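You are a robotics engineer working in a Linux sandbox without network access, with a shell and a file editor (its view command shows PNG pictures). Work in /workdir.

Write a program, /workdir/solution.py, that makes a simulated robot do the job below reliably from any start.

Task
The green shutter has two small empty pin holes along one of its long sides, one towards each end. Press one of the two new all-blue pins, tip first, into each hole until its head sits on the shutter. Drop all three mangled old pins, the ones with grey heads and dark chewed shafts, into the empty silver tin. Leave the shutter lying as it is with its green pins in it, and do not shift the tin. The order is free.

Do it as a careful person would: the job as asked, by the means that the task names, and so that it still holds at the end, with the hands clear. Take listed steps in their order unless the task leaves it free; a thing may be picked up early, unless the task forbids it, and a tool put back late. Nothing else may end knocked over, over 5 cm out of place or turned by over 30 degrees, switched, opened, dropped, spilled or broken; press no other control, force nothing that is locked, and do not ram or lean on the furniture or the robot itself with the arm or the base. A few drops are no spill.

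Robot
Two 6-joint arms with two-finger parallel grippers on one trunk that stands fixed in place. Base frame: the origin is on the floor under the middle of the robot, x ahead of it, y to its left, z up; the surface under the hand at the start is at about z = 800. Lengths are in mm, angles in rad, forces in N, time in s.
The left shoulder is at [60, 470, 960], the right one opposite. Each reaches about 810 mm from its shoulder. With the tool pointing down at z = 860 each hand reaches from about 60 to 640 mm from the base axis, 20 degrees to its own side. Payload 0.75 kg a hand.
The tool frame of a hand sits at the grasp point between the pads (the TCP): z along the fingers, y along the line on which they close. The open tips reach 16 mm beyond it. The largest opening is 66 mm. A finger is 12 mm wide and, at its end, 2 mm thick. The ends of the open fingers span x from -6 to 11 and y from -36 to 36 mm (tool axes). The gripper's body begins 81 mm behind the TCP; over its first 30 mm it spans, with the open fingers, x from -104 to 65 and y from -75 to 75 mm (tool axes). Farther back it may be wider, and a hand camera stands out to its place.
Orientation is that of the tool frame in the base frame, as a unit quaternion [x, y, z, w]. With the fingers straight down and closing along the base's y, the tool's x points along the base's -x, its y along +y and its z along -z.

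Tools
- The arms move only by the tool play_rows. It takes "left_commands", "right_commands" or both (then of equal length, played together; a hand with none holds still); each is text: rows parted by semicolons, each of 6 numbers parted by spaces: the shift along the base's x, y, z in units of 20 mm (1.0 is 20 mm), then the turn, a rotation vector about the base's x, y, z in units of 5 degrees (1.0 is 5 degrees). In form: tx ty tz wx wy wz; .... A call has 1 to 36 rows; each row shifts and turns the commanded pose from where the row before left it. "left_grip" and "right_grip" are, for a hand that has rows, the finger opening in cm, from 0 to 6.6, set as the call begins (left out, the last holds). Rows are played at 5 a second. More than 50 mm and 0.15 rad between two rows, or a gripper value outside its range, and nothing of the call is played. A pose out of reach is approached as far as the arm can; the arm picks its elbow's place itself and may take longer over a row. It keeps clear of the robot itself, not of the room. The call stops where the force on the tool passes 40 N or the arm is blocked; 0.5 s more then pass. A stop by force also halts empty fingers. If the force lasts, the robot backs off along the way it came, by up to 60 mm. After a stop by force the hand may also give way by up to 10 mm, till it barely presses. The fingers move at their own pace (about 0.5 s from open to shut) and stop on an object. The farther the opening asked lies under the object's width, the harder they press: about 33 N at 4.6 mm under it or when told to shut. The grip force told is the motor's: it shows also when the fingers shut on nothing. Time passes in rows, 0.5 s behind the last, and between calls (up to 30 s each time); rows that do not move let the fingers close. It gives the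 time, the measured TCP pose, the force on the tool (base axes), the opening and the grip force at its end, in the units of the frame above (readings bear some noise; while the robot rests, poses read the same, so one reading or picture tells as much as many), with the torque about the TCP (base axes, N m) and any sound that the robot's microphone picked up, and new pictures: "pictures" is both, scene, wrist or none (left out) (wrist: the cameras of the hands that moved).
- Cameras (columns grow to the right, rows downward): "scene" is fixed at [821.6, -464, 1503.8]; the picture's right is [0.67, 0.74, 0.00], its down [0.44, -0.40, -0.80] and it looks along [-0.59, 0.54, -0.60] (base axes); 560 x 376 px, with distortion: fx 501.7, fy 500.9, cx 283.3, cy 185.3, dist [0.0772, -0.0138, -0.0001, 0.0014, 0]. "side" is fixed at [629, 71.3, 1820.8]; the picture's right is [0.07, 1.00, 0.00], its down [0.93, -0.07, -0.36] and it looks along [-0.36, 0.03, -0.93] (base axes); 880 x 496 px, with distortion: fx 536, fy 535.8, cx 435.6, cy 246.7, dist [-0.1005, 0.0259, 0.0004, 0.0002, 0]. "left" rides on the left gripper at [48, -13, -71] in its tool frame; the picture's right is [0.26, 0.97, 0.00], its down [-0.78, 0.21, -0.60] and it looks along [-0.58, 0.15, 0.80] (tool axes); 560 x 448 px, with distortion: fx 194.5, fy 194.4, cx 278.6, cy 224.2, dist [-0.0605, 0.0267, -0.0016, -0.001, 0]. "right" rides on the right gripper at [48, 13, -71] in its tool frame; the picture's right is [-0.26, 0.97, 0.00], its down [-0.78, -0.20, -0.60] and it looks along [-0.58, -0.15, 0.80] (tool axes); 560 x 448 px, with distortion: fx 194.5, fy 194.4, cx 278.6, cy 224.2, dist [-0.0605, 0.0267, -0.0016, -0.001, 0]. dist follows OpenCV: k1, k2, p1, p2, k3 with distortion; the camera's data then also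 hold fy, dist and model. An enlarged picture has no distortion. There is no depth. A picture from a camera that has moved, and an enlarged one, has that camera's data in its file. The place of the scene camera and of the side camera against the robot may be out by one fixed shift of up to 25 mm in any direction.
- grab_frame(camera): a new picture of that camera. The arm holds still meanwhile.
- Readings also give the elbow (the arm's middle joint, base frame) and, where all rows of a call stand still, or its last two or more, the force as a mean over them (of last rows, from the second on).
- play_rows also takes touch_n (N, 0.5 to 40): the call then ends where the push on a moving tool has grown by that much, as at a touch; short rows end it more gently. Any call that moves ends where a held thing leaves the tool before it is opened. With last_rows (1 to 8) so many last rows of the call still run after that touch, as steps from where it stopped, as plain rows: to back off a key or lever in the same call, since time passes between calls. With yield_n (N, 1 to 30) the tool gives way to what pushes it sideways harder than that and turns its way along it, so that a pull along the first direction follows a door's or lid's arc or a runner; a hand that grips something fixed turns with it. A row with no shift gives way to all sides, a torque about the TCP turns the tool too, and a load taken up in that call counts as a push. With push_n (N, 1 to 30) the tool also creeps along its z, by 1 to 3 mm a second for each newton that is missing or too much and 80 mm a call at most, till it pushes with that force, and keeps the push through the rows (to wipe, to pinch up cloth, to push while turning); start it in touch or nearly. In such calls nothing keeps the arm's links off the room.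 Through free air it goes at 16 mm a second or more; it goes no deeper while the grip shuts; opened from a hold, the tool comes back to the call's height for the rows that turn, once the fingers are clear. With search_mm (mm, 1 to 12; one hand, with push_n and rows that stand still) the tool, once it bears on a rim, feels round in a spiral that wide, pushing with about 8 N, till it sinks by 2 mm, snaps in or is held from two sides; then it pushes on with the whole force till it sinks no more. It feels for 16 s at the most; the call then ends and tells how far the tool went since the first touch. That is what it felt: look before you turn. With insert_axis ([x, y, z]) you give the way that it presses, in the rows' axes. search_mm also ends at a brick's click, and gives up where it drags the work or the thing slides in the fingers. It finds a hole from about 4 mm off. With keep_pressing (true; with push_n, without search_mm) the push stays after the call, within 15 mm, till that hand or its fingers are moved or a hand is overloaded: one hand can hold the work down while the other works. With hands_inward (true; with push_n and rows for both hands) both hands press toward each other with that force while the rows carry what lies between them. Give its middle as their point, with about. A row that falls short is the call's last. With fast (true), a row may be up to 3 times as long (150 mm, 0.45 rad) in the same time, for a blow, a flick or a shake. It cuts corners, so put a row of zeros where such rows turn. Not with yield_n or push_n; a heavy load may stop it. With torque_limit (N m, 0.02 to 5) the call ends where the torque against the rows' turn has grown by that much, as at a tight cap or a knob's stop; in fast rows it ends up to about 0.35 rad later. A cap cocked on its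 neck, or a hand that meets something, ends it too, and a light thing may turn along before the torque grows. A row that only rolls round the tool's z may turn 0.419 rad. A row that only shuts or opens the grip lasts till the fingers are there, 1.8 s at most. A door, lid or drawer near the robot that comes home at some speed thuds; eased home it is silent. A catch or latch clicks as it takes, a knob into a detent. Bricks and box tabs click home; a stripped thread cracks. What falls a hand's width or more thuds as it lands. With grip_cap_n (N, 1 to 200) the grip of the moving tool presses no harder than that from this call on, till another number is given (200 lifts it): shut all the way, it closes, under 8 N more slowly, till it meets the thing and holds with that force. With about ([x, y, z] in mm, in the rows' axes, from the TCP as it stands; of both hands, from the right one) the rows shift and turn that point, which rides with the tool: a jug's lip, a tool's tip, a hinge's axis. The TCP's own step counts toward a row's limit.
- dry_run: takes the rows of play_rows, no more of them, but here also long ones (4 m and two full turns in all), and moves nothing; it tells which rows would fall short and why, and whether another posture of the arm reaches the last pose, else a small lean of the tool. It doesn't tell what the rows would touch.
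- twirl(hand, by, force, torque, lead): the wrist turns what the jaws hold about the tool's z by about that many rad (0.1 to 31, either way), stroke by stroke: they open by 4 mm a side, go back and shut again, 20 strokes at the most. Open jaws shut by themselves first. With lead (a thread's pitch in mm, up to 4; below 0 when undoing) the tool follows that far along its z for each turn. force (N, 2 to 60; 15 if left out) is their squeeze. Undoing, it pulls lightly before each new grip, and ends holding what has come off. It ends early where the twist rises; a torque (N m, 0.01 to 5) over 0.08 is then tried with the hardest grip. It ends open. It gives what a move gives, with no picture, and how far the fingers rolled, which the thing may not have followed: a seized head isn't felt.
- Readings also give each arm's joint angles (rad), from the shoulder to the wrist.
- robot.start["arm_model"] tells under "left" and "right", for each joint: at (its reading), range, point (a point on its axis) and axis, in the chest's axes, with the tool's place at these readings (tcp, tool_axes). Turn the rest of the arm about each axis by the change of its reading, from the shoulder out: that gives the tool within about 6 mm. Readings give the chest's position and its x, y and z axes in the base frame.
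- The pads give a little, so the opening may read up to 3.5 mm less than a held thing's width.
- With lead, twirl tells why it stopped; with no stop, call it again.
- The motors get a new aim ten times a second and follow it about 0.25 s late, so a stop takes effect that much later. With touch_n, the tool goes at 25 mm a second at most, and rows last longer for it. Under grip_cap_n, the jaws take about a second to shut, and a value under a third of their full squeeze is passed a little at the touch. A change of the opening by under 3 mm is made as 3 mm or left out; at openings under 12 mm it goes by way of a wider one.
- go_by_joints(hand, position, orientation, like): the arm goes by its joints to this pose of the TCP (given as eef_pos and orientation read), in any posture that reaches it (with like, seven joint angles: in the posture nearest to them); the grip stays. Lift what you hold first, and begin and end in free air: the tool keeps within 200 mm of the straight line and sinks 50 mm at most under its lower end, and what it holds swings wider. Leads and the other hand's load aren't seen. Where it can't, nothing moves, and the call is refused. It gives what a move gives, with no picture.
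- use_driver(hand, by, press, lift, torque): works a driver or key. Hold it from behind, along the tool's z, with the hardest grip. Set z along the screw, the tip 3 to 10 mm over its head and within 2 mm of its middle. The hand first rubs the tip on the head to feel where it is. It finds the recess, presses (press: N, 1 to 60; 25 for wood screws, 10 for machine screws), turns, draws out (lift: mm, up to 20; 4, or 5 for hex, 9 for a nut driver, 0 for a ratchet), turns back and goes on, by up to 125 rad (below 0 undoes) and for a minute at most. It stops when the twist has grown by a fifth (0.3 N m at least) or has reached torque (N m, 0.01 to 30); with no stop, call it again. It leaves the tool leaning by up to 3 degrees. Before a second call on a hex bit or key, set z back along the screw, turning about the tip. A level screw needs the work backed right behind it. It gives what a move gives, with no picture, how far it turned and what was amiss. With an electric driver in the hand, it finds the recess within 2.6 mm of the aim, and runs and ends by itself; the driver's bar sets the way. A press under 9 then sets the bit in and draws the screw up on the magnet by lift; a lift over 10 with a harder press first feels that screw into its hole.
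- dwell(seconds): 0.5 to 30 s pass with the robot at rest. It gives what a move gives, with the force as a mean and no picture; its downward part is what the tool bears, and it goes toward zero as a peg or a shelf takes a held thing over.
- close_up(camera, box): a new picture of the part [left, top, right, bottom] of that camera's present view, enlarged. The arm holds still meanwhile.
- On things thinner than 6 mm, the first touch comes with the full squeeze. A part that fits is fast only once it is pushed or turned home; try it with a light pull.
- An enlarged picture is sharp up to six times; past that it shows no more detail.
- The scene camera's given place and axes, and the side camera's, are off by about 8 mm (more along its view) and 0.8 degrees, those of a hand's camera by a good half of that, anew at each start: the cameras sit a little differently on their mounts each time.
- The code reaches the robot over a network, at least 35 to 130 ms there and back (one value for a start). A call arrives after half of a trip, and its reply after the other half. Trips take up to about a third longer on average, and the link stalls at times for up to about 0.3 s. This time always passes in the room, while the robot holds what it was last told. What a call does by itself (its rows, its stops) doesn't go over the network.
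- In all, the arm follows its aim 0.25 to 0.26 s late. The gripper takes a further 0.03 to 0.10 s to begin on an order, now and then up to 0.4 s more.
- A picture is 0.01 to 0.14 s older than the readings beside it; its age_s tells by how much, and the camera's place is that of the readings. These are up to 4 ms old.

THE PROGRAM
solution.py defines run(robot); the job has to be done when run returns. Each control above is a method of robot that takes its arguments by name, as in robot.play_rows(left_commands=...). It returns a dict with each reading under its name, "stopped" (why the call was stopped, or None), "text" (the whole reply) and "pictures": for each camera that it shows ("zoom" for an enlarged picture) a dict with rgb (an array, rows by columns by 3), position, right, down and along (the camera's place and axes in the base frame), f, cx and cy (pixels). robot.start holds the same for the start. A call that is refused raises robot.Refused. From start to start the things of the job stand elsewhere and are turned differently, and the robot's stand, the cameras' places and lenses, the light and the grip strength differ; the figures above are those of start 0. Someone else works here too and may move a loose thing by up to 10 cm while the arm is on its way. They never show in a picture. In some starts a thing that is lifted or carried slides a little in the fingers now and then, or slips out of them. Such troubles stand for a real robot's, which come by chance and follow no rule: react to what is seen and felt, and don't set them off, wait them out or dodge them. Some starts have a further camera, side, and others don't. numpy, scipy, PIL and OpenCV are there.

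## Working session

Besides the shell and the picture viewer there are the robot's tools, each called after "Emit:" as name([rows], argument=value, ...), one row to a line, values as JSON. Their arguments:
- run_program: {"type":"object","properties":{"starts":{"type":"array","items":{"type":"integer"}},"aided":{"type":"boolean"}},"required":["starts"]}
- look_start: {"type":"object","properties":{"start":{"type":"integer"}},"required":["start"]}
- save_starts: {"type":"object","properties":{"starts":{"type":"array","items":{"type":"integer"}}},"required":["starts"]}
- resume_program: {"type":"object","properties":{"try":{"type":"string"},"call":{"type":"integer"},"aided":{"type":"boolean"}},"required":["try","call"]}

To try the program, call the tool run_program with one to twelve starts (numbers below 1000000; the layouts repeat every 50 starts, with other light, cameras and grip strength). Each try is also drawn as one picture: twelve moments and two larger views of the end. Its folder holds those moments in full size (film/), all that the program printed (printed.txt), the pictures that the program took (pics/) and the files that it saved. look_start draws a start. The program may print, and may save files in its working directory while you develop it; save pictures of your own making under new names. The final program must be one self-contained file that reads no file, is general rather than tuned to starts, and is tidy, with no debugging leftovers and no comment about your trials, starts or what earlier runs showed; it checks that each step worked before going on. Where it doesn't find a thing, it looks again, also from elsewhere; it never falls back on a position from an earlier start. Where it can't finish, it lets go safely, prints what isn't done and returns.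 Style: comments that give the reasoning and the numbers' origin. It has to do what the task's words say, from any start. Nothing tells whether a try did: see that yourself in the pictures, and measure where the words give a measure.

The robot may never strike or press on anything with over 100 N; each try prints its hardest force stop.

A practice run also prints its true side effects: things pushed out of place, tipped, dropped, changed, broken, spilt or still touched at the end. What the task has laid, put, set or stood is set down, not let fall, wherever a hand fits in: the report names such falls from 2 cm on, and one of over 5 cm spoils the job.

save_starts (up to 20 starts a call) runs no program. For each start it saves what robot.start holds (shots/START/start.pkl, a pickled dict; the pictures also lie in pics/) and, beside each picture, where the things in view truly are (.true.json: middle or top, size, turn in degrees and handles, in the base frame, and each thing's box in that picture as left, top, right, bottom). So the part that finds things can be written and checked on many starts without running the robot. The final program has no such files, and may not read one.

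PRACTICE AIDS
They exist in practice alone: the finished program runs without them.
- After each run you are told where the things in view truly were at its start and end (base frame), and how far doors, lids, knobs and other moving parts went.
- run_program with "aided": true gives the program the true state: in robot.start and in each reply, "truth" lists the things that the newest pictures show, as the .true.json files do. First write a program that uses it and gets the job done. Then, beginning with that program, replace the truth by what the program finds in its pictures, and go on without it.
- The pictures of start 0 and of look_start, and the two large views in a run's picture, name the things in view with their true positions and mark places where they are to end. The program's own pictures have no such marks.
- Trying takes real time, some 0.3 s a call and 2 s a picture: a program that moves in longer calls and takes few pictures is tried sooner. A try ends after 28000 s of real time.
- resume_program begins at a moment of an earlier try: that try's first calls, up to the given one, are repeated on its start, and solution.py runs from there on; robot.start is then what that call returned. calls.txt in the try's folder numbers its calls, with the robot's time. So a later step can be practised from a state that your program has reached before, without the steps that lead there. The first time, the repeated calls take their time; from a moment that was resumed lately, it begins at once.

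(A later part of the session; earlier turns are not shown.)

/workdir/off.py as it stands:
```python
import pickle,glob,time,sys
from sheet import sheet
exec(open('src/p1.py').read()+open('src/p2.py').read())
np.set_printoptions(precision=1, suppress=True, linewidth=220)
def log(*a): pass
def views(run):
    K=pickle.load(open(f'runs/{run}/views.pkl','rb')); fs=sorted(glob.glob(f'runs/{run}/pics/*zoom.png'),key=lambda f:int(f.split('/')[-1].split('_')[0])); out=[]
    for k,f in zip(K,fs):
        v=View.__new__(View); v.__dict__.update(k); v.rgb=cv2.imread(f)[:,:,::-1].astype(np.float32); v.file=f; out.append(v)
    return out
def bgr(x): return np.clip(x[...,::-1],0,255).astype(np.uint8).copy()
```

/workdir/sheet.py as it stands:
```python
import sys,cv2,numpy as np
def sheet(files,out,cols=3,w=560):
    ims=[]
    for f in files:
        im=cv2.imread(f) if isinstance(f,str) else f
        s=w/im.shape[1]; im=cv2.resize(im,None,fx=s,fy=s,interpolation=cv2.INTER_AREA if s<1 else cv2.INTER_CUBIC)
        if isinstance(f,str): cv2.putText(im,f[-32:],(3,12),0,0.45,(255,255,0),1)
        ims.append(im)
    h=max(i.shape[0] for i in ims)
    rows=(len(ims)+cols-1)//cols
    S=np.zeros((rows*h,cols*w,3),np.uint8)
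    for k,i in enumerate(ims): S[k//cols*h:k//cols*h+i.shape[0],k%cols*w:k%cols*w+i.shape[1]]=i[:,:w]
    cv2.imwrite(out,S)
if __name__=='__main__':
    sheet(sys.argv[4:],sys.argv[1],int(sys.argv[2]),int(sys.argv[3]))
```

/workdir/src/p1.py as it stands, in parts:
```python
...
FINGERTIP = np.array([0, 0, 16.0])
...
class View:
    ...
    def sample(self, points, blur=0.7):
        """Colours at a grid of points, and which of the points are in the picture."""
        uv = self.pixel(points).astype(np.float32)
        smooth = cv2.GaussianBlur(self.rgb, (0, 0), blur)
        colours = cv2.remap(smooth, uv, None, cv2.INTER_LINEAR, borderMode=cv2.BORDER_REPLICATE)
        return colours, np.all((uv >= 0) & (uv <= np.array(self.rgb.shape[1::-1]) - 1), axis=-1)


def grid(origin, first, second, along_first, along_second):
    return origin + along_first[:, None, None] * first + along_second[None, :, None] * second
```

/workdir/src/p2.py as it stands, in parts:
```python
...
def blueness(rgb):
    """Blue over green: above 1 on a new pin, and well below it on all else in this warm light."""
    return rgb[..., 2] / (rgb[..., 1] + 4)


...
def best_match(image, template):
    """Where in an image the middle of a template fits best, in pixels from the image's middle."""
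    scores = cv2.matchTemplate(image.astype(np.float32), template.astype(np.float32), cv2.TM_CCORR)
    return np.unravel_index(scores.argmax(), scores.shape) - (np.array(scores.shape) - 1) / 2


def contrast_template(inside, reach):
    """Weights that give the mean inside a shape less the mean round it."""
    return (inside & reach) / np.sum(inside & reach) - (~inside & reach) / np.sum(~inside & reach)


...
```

```bash
cd /workdir && tail -n +301 runs/019_start0/log.txt | cut -c1-200
```

```text
r t349.4 n3 is [ 430.2 -509.   936.7] lag [ 1.5  1.  -9.3] [-1.  -0.  -1.1] F [-7.8  3.5  9.5] gap 6.6  
r t350.6 n3 is [ 430.4 -509.1  936.7] lag [  1.2   1.1 -11.3] [-0.9  0.1 -0.9] F [-8.  -0.1  8. ] gap 6.6  
   pic 41
   gauge [-8.1  0.2  2.3] (array([ 428.7, -497.4,  888.9]), array([ 0., -0.,  1.])) [('new shu', [254.0, 581.0, 1054.0], 53, -74.0), ('new shu', [437.0, -500.0, 927.0], 11, -23.0)]
   tip width 8.80 blue end -2.3 apex 2.2 -0.6 noise 5.3 strength 87.8
   tip [35.3  3.5 28.8]
   skew [-0.2 -0.3  0.8]
   gauged tip [34.2  2.7 37. ] hole [ 428.9 -497.6  888.8] [-9.2  9.  -0. ]
r t352.2 n4 is [ 430.8 -509.   936.8] lag [ 0.8  1.  -0.4] [-1.2 -1.  -0.7] F [ 0.6 -1.3 -6.2] gap 6.6  
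r t353.5 n4 is [ 429.2 -508.8  943. ] lag [2.4 0.8 4.4] [-1.3 -2.1 -0.8] F [-1.6 -0.8 -9.8] gap 6.6  
r t354.7 n3 is [ 428.9 -508.4  947.9] lag [2.7 0.4 4.6] [-1.2 -2.  -0.9] F [  1.6   0.9 -10.2] gap 6.6  
r t356.3 n5 is [ 419.3 -500.1  952.5] lag [-0.6  2.  -0. ] [-1.2 -1.9 -0.9] F [ 9.9 -5.5 -4.1] gap 6.6  
   pic 42
   hole again [ 0.5 -0.1 -0.6] [-0.2 -0.  57.3]
   hover [-5.9  1.7 16.2] miss 0.47
r t357.4 n2 is [ 416.3 -498.5  952.5] lag [ 0.   2.1 -0. ] [-1.2 -1.9 -1. ] F [10.6 -8.  -4.4] gap 6.6  
   hover [-2.6  0.6 16.2] miss -0.06
r t358.6 n3 is [ 415.9 -498.4  952.2] lag [ 0.4  2.  -1.7] [-0.8 -1.6 -1.1] F [ 2.4 -1.8 -4.8] gap 6.6  
r t359.7 n3 is [ 415.8 -498.3  952.2] lag [ 0.5  2.  -3.6] [-0.6 -1.3 -1.1] F [ 3.5 -1.3 -1.6] gap 6.6  
r t360.9 n3 is [ 415.9 -498.1  952.2] lag [ 0.3  1.8 -5.5] [-0.4 -1.  -1.1] F [ 3.7 -1.7  2.6] gap 6.6  
r t362.1 n3 is [ 416.2 -498.   950.9] lag [-0.   1.7 -6.1] [-0.4 -0.6 -1. ] F [-2.9  3.   2.6] gap 6.6  
r t363.3 n3 is [ 415.8 -497.7  950.1] lag [ 0.3  1.4 -7.2] [-0.3 -0.5 -1.2] F [-5.4  1.7  2.6] gap 6.6  
r t364.4 n3 is [ 415.9 -497.4  945.9] lag [ 0.2  1.1 -5. ] [-0.4 -0.9 -1.1] F [-3.6  4.6  2.4] gap 6.6  
r t365.6 n3 is [ 416.4 -497.3  946.2] lag [-0.3  1.1 -7.2] [-0.2 -0.5 -1.1] F [-0.5  0.4  5.6] gap 6.6  
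r t366.8 n3 is [ 415.6 -497.2  944. ] lag [ 0.4  1.  -6.9] [-0.3 -0.7 -1.2] F [-4.7  1.1  2.8] gap 6.6  
r t368.0 n3 is [ 415.4 -497.1  943. ] lag [ 0.6  0.9 -7.8] [-0.1 -0.6 -1.3] F [-0.1 -1.6  6. ] gap 6.6  
r t369.2 n3 is [ 415.4 -496.8  940.8] lag [ 0.5  0.6 -7.5] [-0.2 -0.5 -1.1] F [0.6 0.4 3.6] gap 6.6  
r t370.3 n3 is [ 415.5 -497.1  938.5] lag [ 0.4  1.  -7.1] [-0.2 -0.4 -1.2] F [-0.1 -0.9  5.7] gap 6.6  
r t371.5 n3 is [ 415.5 -497.2  937.3] lag [ 0.4  1.1 -7.9] [-0.6 -0.3 -1. ] F [-5.6  0.7  5.5] gap 6.6  
r t372.7 n3 is [ 415.8 -497.3  937.2] lag [ 0.   1.2 -9.7] [-0.6 -0.  -1. ] F [-9.4  3.6  9.1] gap 6.6  
r t373.9 n3 is [ 416.1 -497.5  937.1] lag [ -0.3   1.4 -11.5] [-0.6  0.2 -0.8] F [-12.1   2.6  11.9] gap 6.6  
   down [0.5 1.  0.3] miss 1.04
   pic 43
r t376.3 n9 is [ 417.3 -498.4  937.6] lag [ -1.5   2.3 -12. ] [-0.4  0.3 -1. ] F [-7.2  1.5  9.8] gap 6.6  
   swept [0.4 1.  0.5] [('new shu', [254.0, 581.0, 1054.0], 53, -74.0), ('new shu', [424.0, -491.0, 927.0], 15, -11.0)]
   pic 44
r t378.9 n9 is [ 423.8 -503.4  937.9] lag [ -1.2   1.6 -15.5] [-1.   0.8 -0.7] F [-13.9   1.7  14.5] gap 6.6  
   upright [-0.2  1.7  0.1] [('new shu', [254.0, 581.0, 1054.0], 53, -74.0), ('new shu', [430.0, -496.0, 927.0], 4, -21.0)]
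   pic 45
r t380.4 n4 is [ 424.2 -503.3  938.1] lag [-1.6  1.5 -5.8] [-1.2 -0.  -0.5] F [-1.6  0.2  0.8] gap 6.6  
r t381.8 n4 is [ 421.5 -502.4  938.3] lag [1.1 0.6 3.7] [-1.5 -1.6 -0.7] F [ 1.4 -1.8 -8.6] gap 6.6  
r t383.1 n4 is [ 420.1 -501.7  945.7] lag [ 2.5 -0.1  6. ] [-1.6 -2.1 -0.7] F [ 0.   1.  -9.7] gap 6.6  
r t384.7 n5 is [ 419.5 -499.1  950.3] lag [-0.4  0.3  1.4] [-1.1 -2.1 -1.2] F [11.9 -6.9 -3.8] gap 6.6  
   pic 46
   hole again [-0.2  0.1  0.1] [-0.2 -0.  57.3]
   hover [-5.6  2.3 13.9] miss 0.26
r t385.8 n2 is [ 417.5 -498.1  949.7] lag [-0.4  1.   2. ] [-1.1 -2.1 -1.2] F [10.9 -6.7 -2.7] gap 6.6  
   hover [-3.5  1.6 13.3] miss -0.10
r t387.0 n3 is [ 417.5 -498.2  949.6] lag [-0.5  1.1  0.2] [-0.9 -1.7 -1.1] F [ 3.3 -1.3 -3.1] gap 6.6  
r t388.1 n3 is [ 417.4 -498.2  949.6] lag [-0.4  1.2 -1.7] [-0.7 -1.4 -1.1] F [ 3.5 -1.2 -1.1] gap 6.6  
r t389.3 n3 is [ 417.3 -498.1  949.6] lag [-0.4  1.1 -3.6] [-0.6 -1.1 -1.1] F [0.  0.1 2.8] gap 6.6  
r t390.5 n3 is [ 417.5 -498.2  948.8] lag [-0.6  1.2 -4.8] [-0.4 -0.8 -1.1] F [-2.   2.8  2.4] gap 6.6  
r t391.7 n3 is [ 417.7 -498.1  948.6] lag [-0.9  1.1 -6.5] [-0.2 -0.5 -1.2] F [ 0.3 -0.9  5.4] gap 6.6  
r t392.8 n3 is [ 417.4 -497.6  945.9] lag [-0.6  0.7 -5.7] [-0.3 -0.8 -1.2] F [-3.  -0.1  3.3] gap 6.6  
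r t394.0 n3 is [ 417.1 -497.7  944.2] lag [-0.4  0.8 -5.9] [-0.1 -0.6 -1.3] F [ 1.4 -2.9  5.9] gap 6.6  
r t395.2 n3 is [ 416.9 -498.1  941.4] lag [-0.2  1.2 -5. ] [-0.4 -0.9 -0.9] F [-6.   2.2  3.8] gap 6.6  
r t396.4 n3 is [ 417.4 -497.9  939.6] lag [-0.8  1.1 -5.2] [-0.3 -0.6 -0.9] F [-0.6  2.   5.3] gap 6.6  
r t397.5 n3 is [ 416.8 -497.9  937.6] lag [-0.3  1.1 -5.1] [-0.4 -0.9 -0.7] F [-6.5  4.8  2.1] gap 6.6  
r t398.7 n3 is [ 416.8 -497.8  937.5] lag [-0.3  1.  -6.9] [-0.3 -0.7 -0.9] F [-3.5  1.2  6.7] gap 6.6  
r t399.9 n3 is [ 417.1 -498.3  937.4] lag [-0.7  1.6 -8.7] [-0.7 -0.5 -0.6] F [-7.1  2.6  9. ] gap 6.6  
   down [-1.4  0.8  0.5] miss 0.60
   pic 47
r t402.3 n9 is [ 418.6 -498.1  935.7] lag [-2.2  1.4 -7. ] [-0.5 -0.1 -1. ] F [-4.2  2.1  3.7] gap 6.6  
   swept [ 0.9  1.6 -1.8] [('new shu', [254.0, 580.0, 1054.0], 53, -74.0), ('new shu', [425.0, -491.0, 924.0], 12, -13.0)]
   pic 48
r t404.9 n9 is [ 422.5 -501.7  931.3] lag [-0.6 -0.1 -6.2] [-0.7 -0.2 -1.5] F [-3.7  3.6  3.9] gap 6.6  
   upright [ 1.8  1.5 -6.7] [('new shu', [254.0, 580.0, 1054.0], 53, -74.0), ('new shu', [428.0, -494.0, 920.0], 4, -21.0)]
   pic 49
r t406.2 n3 is [ 422.8 -502.1  929.1] lag [-0.9  0.3 -6. ] [-0.9 -0.5 -1.2] F [-2.4  1.3  4.9] gap 6.6  
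r t407.4 n3 is [ 422.9 -502.1  927.2] lag [-1.   0.3 -6.1] [-0.7 -0.6 -1.4] F [-2.4  1.6  5.6] gap 6.6  
r t408.5 n3 is [ 423.3 -502.5  925.6] lag [-1.4  0.7 -6.5] [-0.6 -0.5 -1.4] F [-0.1 -2.4  6.9] gap 6.6  
r t409.7 n3 is [ 423.5 -502.4  923.5] lag [-1.6  0.6 -6.4] [-0.6 -0.5 -1.5] F [ 0.8 -0.2  6.5] gap 6.6  
r t410.9 n3 is [ 423.6 -502.4  921.2] lag [-1.7  0.6 -6.1] [-0.6 -0.6 -1.5] F [-1.5  0.5  6.2] gap 6.6  
r t412.0 n3 is [ 423.7 -502.7  918.9] lag [-1.8  0.9 -5.8] [-0.8 -0.7 -1.4] F [-3.1  0.3  5.8] gap 6.6  
r t413.2 n3 is [ 423.8 -502.7  918.4] lag [-1.9  0.9 -7.3] [-0.8 -0.6 -1.3] F [-1.  -2.5  7.1] gap 6.6  
r t414.4 n3 is [ 423.6 -502.9  917.8] lag [-1.7  1.1 -8.7] [-0.8 -0.6 -1.3] F [-0.3 -0.8  8.5] gap 6.6  
r t415.6 n3 is [ 424.1 -502.6  915.3] lag [-2.2  0.8 -8.2] [-0.9 -0.5 -1.4] F [-1.  -0.9  9. ] gap 6.6  
r t416.8 n3 is [ 424.2 -502.8  913. ] lag [-2.3  1.  -7.9] [-0.9 -0.4 -1.1] F [-1.1 -2.9  9.3] gap 6.6  
   sunk [  0.1   1.9 -25. ] [('new shu', [254.0, 580.0, 1054.0], 53, -74.0), ('new shu', [430.0, -495.0, 902.0], 3, -22.0)]
INSERTED 0.9
r t417.8 n2 is [ 424.1 -502.7  912.9] lag [-2.2  0.9 -5.8] [-0.9 -0.4 -0.9] F [ 1.1 -0.5  4.5] gap 6.6  
r t420.2 n4 is [ 424.4 -502.7  913.1] lag [-2.5  0.9 -6. ] [-0.9 -0.2 -1.2] F [ 1.1 -0.8  1.2] gap 31.6  
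r t422.6 n9 is [ 386.9 -534.4  940.2] lag [-0.3 -0.2  2.8] [-1.8 -1.8 -1.3] F [ 0.4  0.9 -9. ] gap 31.6  
r t424.0 n4 is [ 388.5 -534.3  996.6] lag [-1.9 -0.3  4.1] [-1.8 -1.8 -1.2] F [ 1.5  0.6 -8.6] gap 31.6  
r t428.8 n21 is [ 452.4 -512.1 1019.2] lag [ 1.   1.5 -2.7] [-1.5 -0.4  0.1] F [-11.8   1.1  -4.2] gap 31.6  
   pic 50
   head [ 431.  -491.4  901.8] [('new shu', [254.0, 580.0, 1054.0], 53, -74.0), ('new shu', [431.0, -495.0, 856.0], 0, -76.0)]
r t430.8 n6 is [ 465.5 -507.3  962.7] lag [-1.4  3.  -7.2] [-1.4  0.1  0.1] F [ 2.2 -1.1  6.7] gap 31.6  
   pic 51
   head [ 430.7 -491.4  898.5]
r t432.6 n6 is [ 429.5 -490.2  934.7] lag [-0.2  1.8  4.6] [-1.4 -1.6 -0. ] F [15.5 -2.7  0.7] gap 0.0  
r t434.0 n4 is [ 429.  -489.8  926.1] lag [ 0.3  1.4 -2.8] [-1.3 -0.6 -0. ] F [ 5.1 -0.2  2.1] gap 0.0  
r t435.0 n2 is [ 431.8 -491.1  925.6] lag [-0.8  1.1 -2.3] [-1.5 -0.6  0.1] F [ 7.  -0.9  1.3] gap 0.0  
r t436.0 n2 is [ 430.5 -491.3  924.3] lag [-0.6  1.  -0.5] [-1.6 -0.6  0.1] F [ 4.  -0.7  1.5] gap 0.0  
r t436.9 n2 is [ 430.  -491.3  924.4] lag [0.1 0.9 1.2] [-1.7 -0.8  0.2] F [-0.8 -0.6 -3.2] gap 0.0  
r t437.9 n2 is [ 429.5 -492.2  924.8] lag [1.3 1.7 2.5] [-1.4 -1.1 -0. ] F [-5.2 -0.2 -5.7] gap 0.0  
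r t439.1 n3 is [ 430.  -492.2  925. ] lag [0.8 1.7 0.3] [-1.4 -1.  -0. ] F [ 1.3  0.3 -0.2] gap 0.0  
r t440.3 n3 is [ 431.3 -492.5  925. ] lag [-0.5  2.  -1.7] [-1.4 -0.6 -0.2] F [ 5.6 -0.6  2.4] gap 0.0  
r t441.4 n3 is [ 431.6 -492.5  924.6] lag [-0.8  2.  -3.3] [-1.4 -0.5 -0.2] F [ 5.5 -0.1  3.2] gap 0.0  
r t442.6 n3 is [ 432.1 -492.1  923.8] lag [-1.3  1.6 -4.5] [-1.4 -0.3 -0.2] F [5.9 0.1 4.1] gap 0.0  
r t443.8 n3 is [ 431.6 -491.9  922.4] lag [-0.8  1.4 -5.1] [-1.4 -0.2 -0.2] F [ 5.3 -0.9  5.9] gap 0.0  
r t445.0 n3 is [ 432.1 -491.5  921.9] lag [-1.3  1.  -6.6] [-1.4 -0.2 -0.2] F [ 4.2 -0.7  5.1] gap 0.0  
r t446.1 n3 is [ 431.9 -491.4  920.6] lag [-1.1  0.9 -7.3] [-1.2 -0.  -0.2] F [ 4.1 -1.4  5.2] gap 0.0  
r t447.3 n3 is [ 431.9 -491.5  919.2] lag [-1.1  1.  -7.9] [-1.2  0.2 -0.2] F [ 2.  -0.3  6.3] gap 0.0  
r t448.5 n3 is [ 432.1 -491.4  917.6] lag [-1.3  0.9 -8.3] [-1.2  0.2 -0.2] F [1.9 0.5 5.6] gap 0.0  
r t449.7 n3 is [ 432.1 -491.7  915.2] lag [-1.3  1.2 -7.9] [-1.2  0.2 -0.2] F [1.6 0.5 6.7] gap 0.0  
r t450.8 n3 is [ 432.5 -491.8  913.6] lag [-1.7  1.3 -8.3] [-1.2  0.2 -0.2] F [2.6 0.  6.5] gap 0.0  
r t452.0 n3 is [ 432.8 -491.6  910.5] lag [-2.   1.1 -7.2] [-1.2  0.1 -0.2] F [-0.4 -0.7  5.4] gap 0.0  
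r t453.2 n3 is [ 433.2 -491.7  909.7] lag [-2.4  1.2 -8.4] [-1.3  0.3 -0.2] F [ 6.6 -0.3 11.5] gap 0.0  
r t454.4 n3 is [ 433.5 -491.6  909.5] lag [ -2.7   1.1 -10.2] [-1.3  0.5 -0.2] F [ 7.8 -1.6 17.3] gap 0.0  
   on head [ 3.2 -0.3 -5. ] [('new shu', [254.0, 581.0, 1054.0], 53, -74.0), ('new shu', [432.0, -496.0, 856.0], 1, -76.0)]
r t455.8 n4 is [ 433.1 -491.7  908.8] lag [ -2.3   1.2 -13.5] [-1.1  0.6 -0.3] F [ 1.5  1.4 17.5] gap 0.0  snap
r t457.2 n4 is [ 433.3 -491.8  908.6] lag [ -2.5   1.3 -17.3] [-1.1  0.9 -0.3] F [ 2.9  0.9 23.8] gap 0.0  
r t458.6 n4 is [ 433.5 -491.9  908.4] lag [ -2.7   1.4 -21.1] [-1.1  1.2 -0.3] F [-0.4  0.7 31.5] gap 0.0  
r t459.9 n4 is [ 433.9 -491.8  908.2] lag [ -3.1   1.3 -24.9] [-1.   1.6 -0.3] F [-2.  -0.1 39.1] gap 0.0  
   pressed False [ 3.9 -0.6 -6.2] [('new shu', [253.0, 581.0, 1054.0], 53, -74.0), ('new shu', [432.0, -496.0, 855.0], 1, -76.0)]
r t462.8 n11 is [ 428.3 -491.6  949.8] lag [2.5 1.1 8.4] [-1.3 -2.  -0.1] F [ 0.5  0.4 -8.6] gap 0.0  
r t464.8 n7 is [ 453.7 -511.4 1019.2] lag [-0.3  0.8 -2.7] [-0.9 -0.4 -0. ] F [-14.9   2.5  -7.5] gap 0.0  
   pic 52
   head [ 431.7 -491.1  898.4] [('new shu', [254.0, 580.0, 1054.0], 53, -74.0), ('new shu', [432.0, -495.0, 855.0], 0, -76.0)]
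r t466.8 n6 is [ 467.5 -506.8  961.6] lag [-2.7  2.8 -9.4] [-0.9 -0.1 -0.1] F [ 2.  -1.5  6.7] gap 0.0  
   pic 53
   head [ 431.  -491.2  897.9]
r t468.6 n6 is [ 429.2 -492.1  932.9] lag [-0.9  3.8  3.5] [-1.  -1.8 -0.1] F [16.  -2.6  0.1] gap 0.0  
r t470.0 n4 is [ 429.1 -491.1  924.3] lag [-0.8  2.8 -3.9] [-0.9 -0.6 -0.3] F [ 7.6 -1.1  4.2] gap 0.0  
r t471.0 n2 is [ 431.1 -489.8  923.8] lag [-0.9  1.4 -3.4] [-1.4 -0.8 -0.1] F [ 7.1 -1.6  2.9] gap 0.0  
r t472.0 n2 is [ 429.7 -491.3  921.4] lag [ 0.3  1.6 -0.5] [-1.4 -0.9  0.1] F [10.3 -0.9  1.8] gap 0.0  
r t472.9 n2 is [ 428.9 -490.8  921.6] lag [2.4 1.2 2.2] [-1.4 -1.3  0.2] F [-4.7 -1.1 -6.2] gap 0.0  
r t473.9 n2 is [ 431.1 -491.1  924.2] lag [2.3 1.2 2.3] [-1.2 -1.3  0.2] F [-7.2 -0.1 -5. ] gap 0.0  
r t475.1 n3 is [ 431.3 -491.1  924.5] lag [2.1 1.2 0. ] [-1.2 -1.3  0.1] F [ 0.3  0.6 -1.1] gap 0.0  
r t476.3 n3 is [ 431.9 -490.9  924.8] lag [ 1.5  1.  -2.3] [-1.2 -1.2  0.1] F [-1.9  0.2  0.6] gap 0.0  
r t477.4 n3 is [ 433.6 -491.1  924.9] lag [-0.2  1.2 -4.4] [-1.2 -0.6  0.1] F [2.  0.4 2.5] gap 0.0  
r t478.6 n3 is [ 434.6 -491.1  923.8] lag [-1.2  1.2 -5.3] [-1.2 -0.4  0.1] F [5.  1.3 6.2] gap 0.0  
r t479.8 n3 is [ 435.2 -490.9  923.4] lag [-1.8  1.  -6.9] [-1.2 -0.   0.1] F [3.5 0.4 4.9] gap 0.0  
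r t481.0 n3 is [ 434.6 -491.2  921.7] lag [-1.2  1.3 -7.2] [-1.4 -0.1  0.1] F [ 3.7 -0.5  5.6] gap 0.0  
r t482.1 n3 is [ 435.  -491.3  919.8] lag [-1.6  1.4 -7.3] [-1.4  0.1  0.1] F [1.6 0.7 6.1] gap 0.0  
r t483.3 n3 is [ 434.8 -491.3  919.3] lag [-1.4  1.4 -8.8] [-1.4  0.1  0.1] F [1.4 0.4 6.6] gap 0.0  
r t484.5 n3 is [ 434.5 -491.3  917.2] lag [-1.1  1.4 -8.7] [-1.4  0.1  0.1] F [ 2.2 -0.2  6.8] gap 0.0  
r t485.7 n3 is [ 434.6 -491.2  914.4] lag [-1.2  1.3 -7.9] [-1.4 -0.1  0.1] F [3.5 0.1 4.7] gap 0.0  
r t486.9 n3 is [ 434.8 -491.4  913.1] lag [-1.4  1.5 -8.6] [-1.4  0.1  0.1] F [1.6 1.  5.7] gap 0.0  
r t488.0 n3 is [ 434.4 -491.3  911.1] lag [-1.   1.4 -8.6] [-1.4  0.1  0.1] F [ 2.1 -0.8  5.9] gap 0.0  
r t489.2 n3 is [ 434.4 -491.1  909. ] lag [-1.   1.2 -8.5] [-1.4  0.1  0.1] F [1.3 0.5 6.6] gap 0.0  
r t490.4 n3 is [ 434.5 -491.2  908.9] lag [ -1.1   1.3 -10.4] [-1.4  0.2  0.1] F [-1.9 -0.1 10.3] gap 0.0  
r t491.6 n3 is [ 434.8 -491.3  908.7] lag [ -1.4   1.4 -12.2] [-1.4  0.2  0.1] F [ 1.5 -0.1 16.4] gap 0.0  
   on head [ 4.2 -0.1 -5.1] [('new shu', [254.0, 581.0, 1054.0], 53, -74.0), ('new shu', [432.0, -495.0, 855.0], 0, -76.0)]
r t493.0 n4 is [ 434.9 -491.4  908.5] lag [ -1.5   1.5 -16. ] [-1.4  0.4  0.1] F [ 2.5  0.7 21.7] gap 0.0  
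r t494.4 n4 is [ 435.2 -491.8  908.5] lag [ -1.8   1.9 -20. ] [-1.3  0.9  0. ] F [-1.   0.4 28.3] gap 0.0  
r t495.8 n4 is [ 436.  -491.9  908.4] lag [ -2.6   2.  -23.9] [-1.3  1.2  0. ] F [-2.9 -0.1 35.1] gap 0.0  
   pressed False [ 5.7 -0.8 -5.4] [('new shu', [253.0, 581.0, 1054.0], 53, -74.0), ('new shu', [433.0, -496.0, 855.0], 1, -76.0)]
r t498.6 n11 is [ 432.6 -491.4  951.6] lag [0.8 1.5 6.8] [-1.5 -2.1  0.2] F [-0.3 -1.  -8.6] gap 0.0  
r t502.0 n14 is [ 263.7 -581.7 1064.5] lag [-3.7  1.7 -4.5] [-1.6 -0.3  0.1] F [ 8.5 -2.7 -0.2] gap 0.0  
```

```bash
cd /workdir && cat > t4.py <<'E'
from off import *
V=views('019_start0')
ims=[bgr(V[k].rgb) for k in (34,35,38,39,40,41,42,43,44)]
rows=[np.hstack(ims[i:i+3]) for i in (0,3,6)]
im=np.vstack(rows); print(im.shape)
cv2.imwrite('view/a.png',cv2.resize(im,None,fx=1500/im.shape[1],fy=1500/im.shape[1],interpolation=cv2.INTER_AREA))
E
python3 t4.py
```

```text
(1335, 1680, 3)
```

View /workdir/view/a.png

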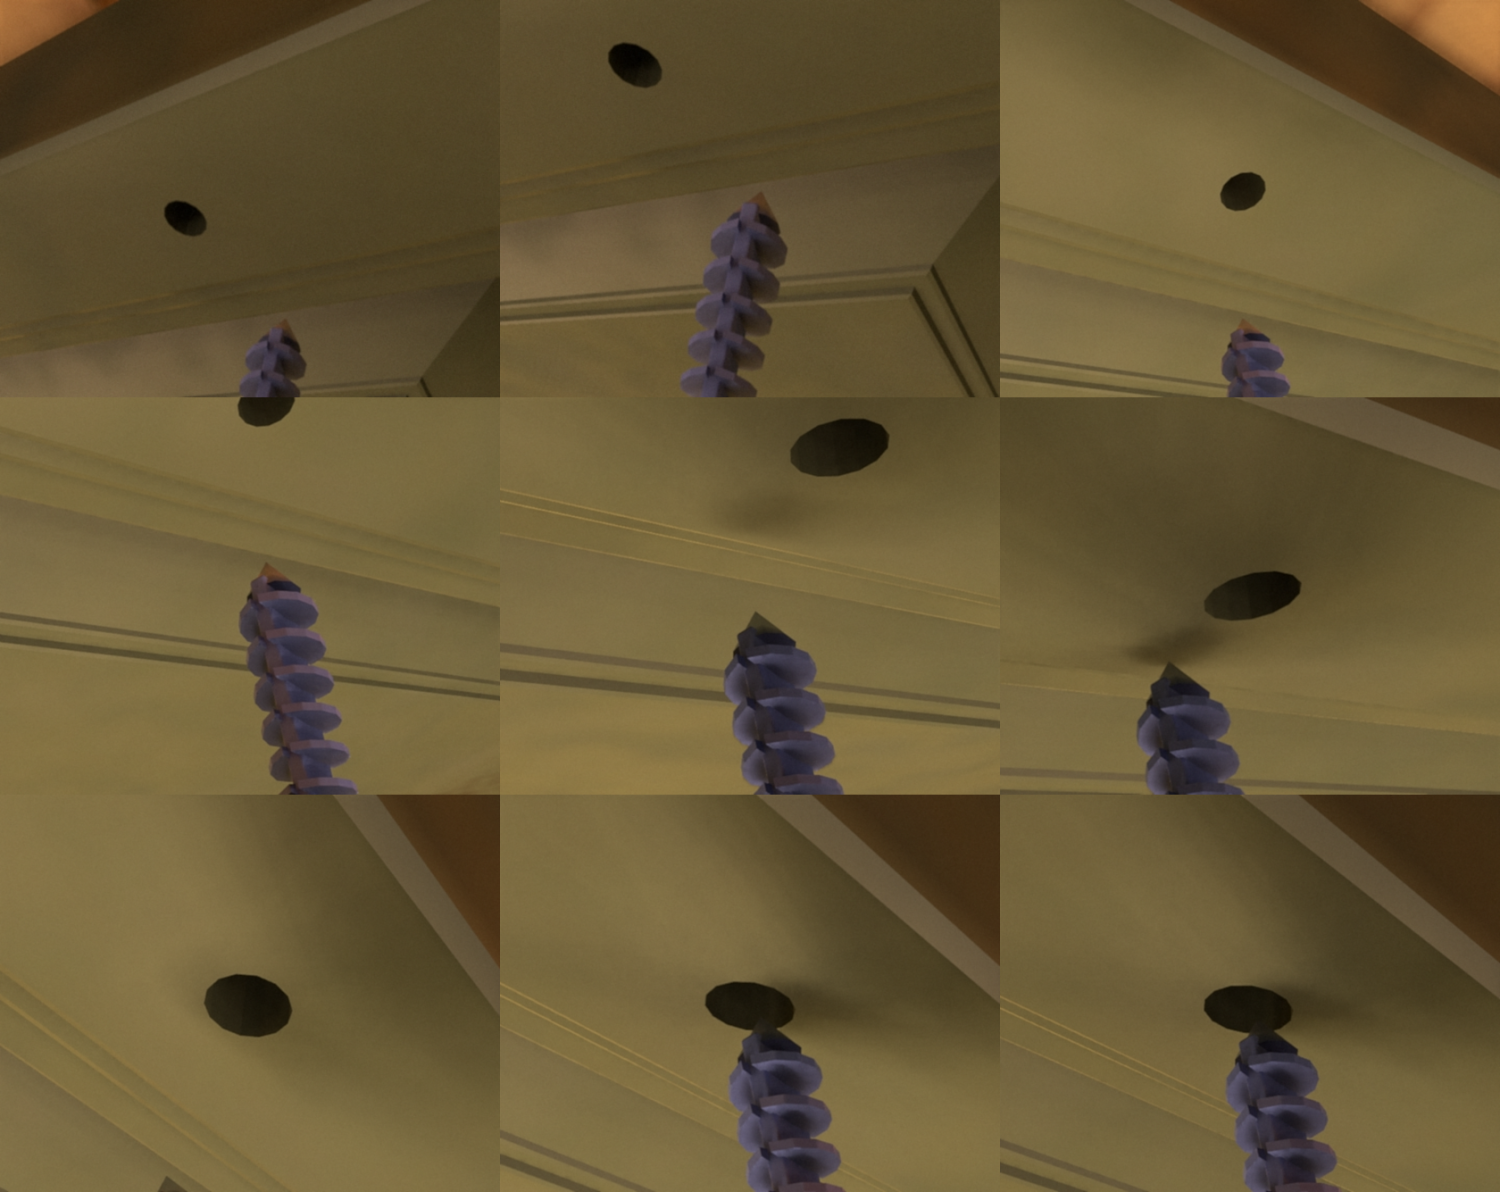

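```bash
cd /workdir && cat > t4.py <<'E'
from off import *
V=views('019_start0')
ims=[]
for k in (4,5,10,11):
    view=V[k]
    cell = 0.2
    ticks, near = np.arange(-85, 86) * cell, np.arange(-30, 31) * cell
    up, out = np.meshgrid(near, near, indexing="ij")
    finger = contrast_template((out > 0) & (up < -0.35 * np.maximum(out - 2, 0)), np.hypot(up, out) < 6)
    row=[]
    for side in (-1, 1):
        corner = FINGERTIP + [6, side * view.gap / 2, 0]
        axes = np.array([view.R[:, 0], side * view.R[:, 1]])
        rgb=view.sample(grid(view.p + view.R @ corner, *axes, ticks, ticks))[0]
        green = rgb[..., 1]
        dark, bright = np.percentile(green, [8, 70])
        shift = best_match(np.clip((bright - green) / (bright - dark), 0.3, 0.7), finger)
        im=cv2.resize(bgr(rgb*1.8),None,fx=2,fy=2)
        cv2.circle(im,(int(2*(85+shift[1])),int(2*(85+shift[0]))),3,(0,0,255),-1)
        row.append(im[::-1,::side])
        print(k,side,shift*cell)
    ims.append(np.hstack(row))
cv2.imwrite('view/a.png',np.vstack([np.hstack(ims[:2]),np.hstack(ims[2:])]))
for k in (35,39,40):
    b=blueness(V[k].rgb); print(k,np.percentile(b,[5,50,80,90,92,94,96,98]))
E
python3 t4.py
```

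```text
4 -1 [3.6 1. ]
4 1 [ 3.6 -2.4]
5 -1 [6.4 1.2]
5 1 [ 3.8 -2.2]
10 -1 [ 1.2 -1. ]
10 1 [-2.2  4.8]
11 -1 [ 1.2 -2. ]
11 1 [-3.4  4. ]
35 [0.5 0.6 0.6 0.7 0.7 0.7 0.9 1.1]
39 [0.6 0.6 0.6 0.6 0.7 1.  1.1 1.2]
40 [0.5 0.6 0.6 0.6 0.6 1.  1.1 1.2]
```

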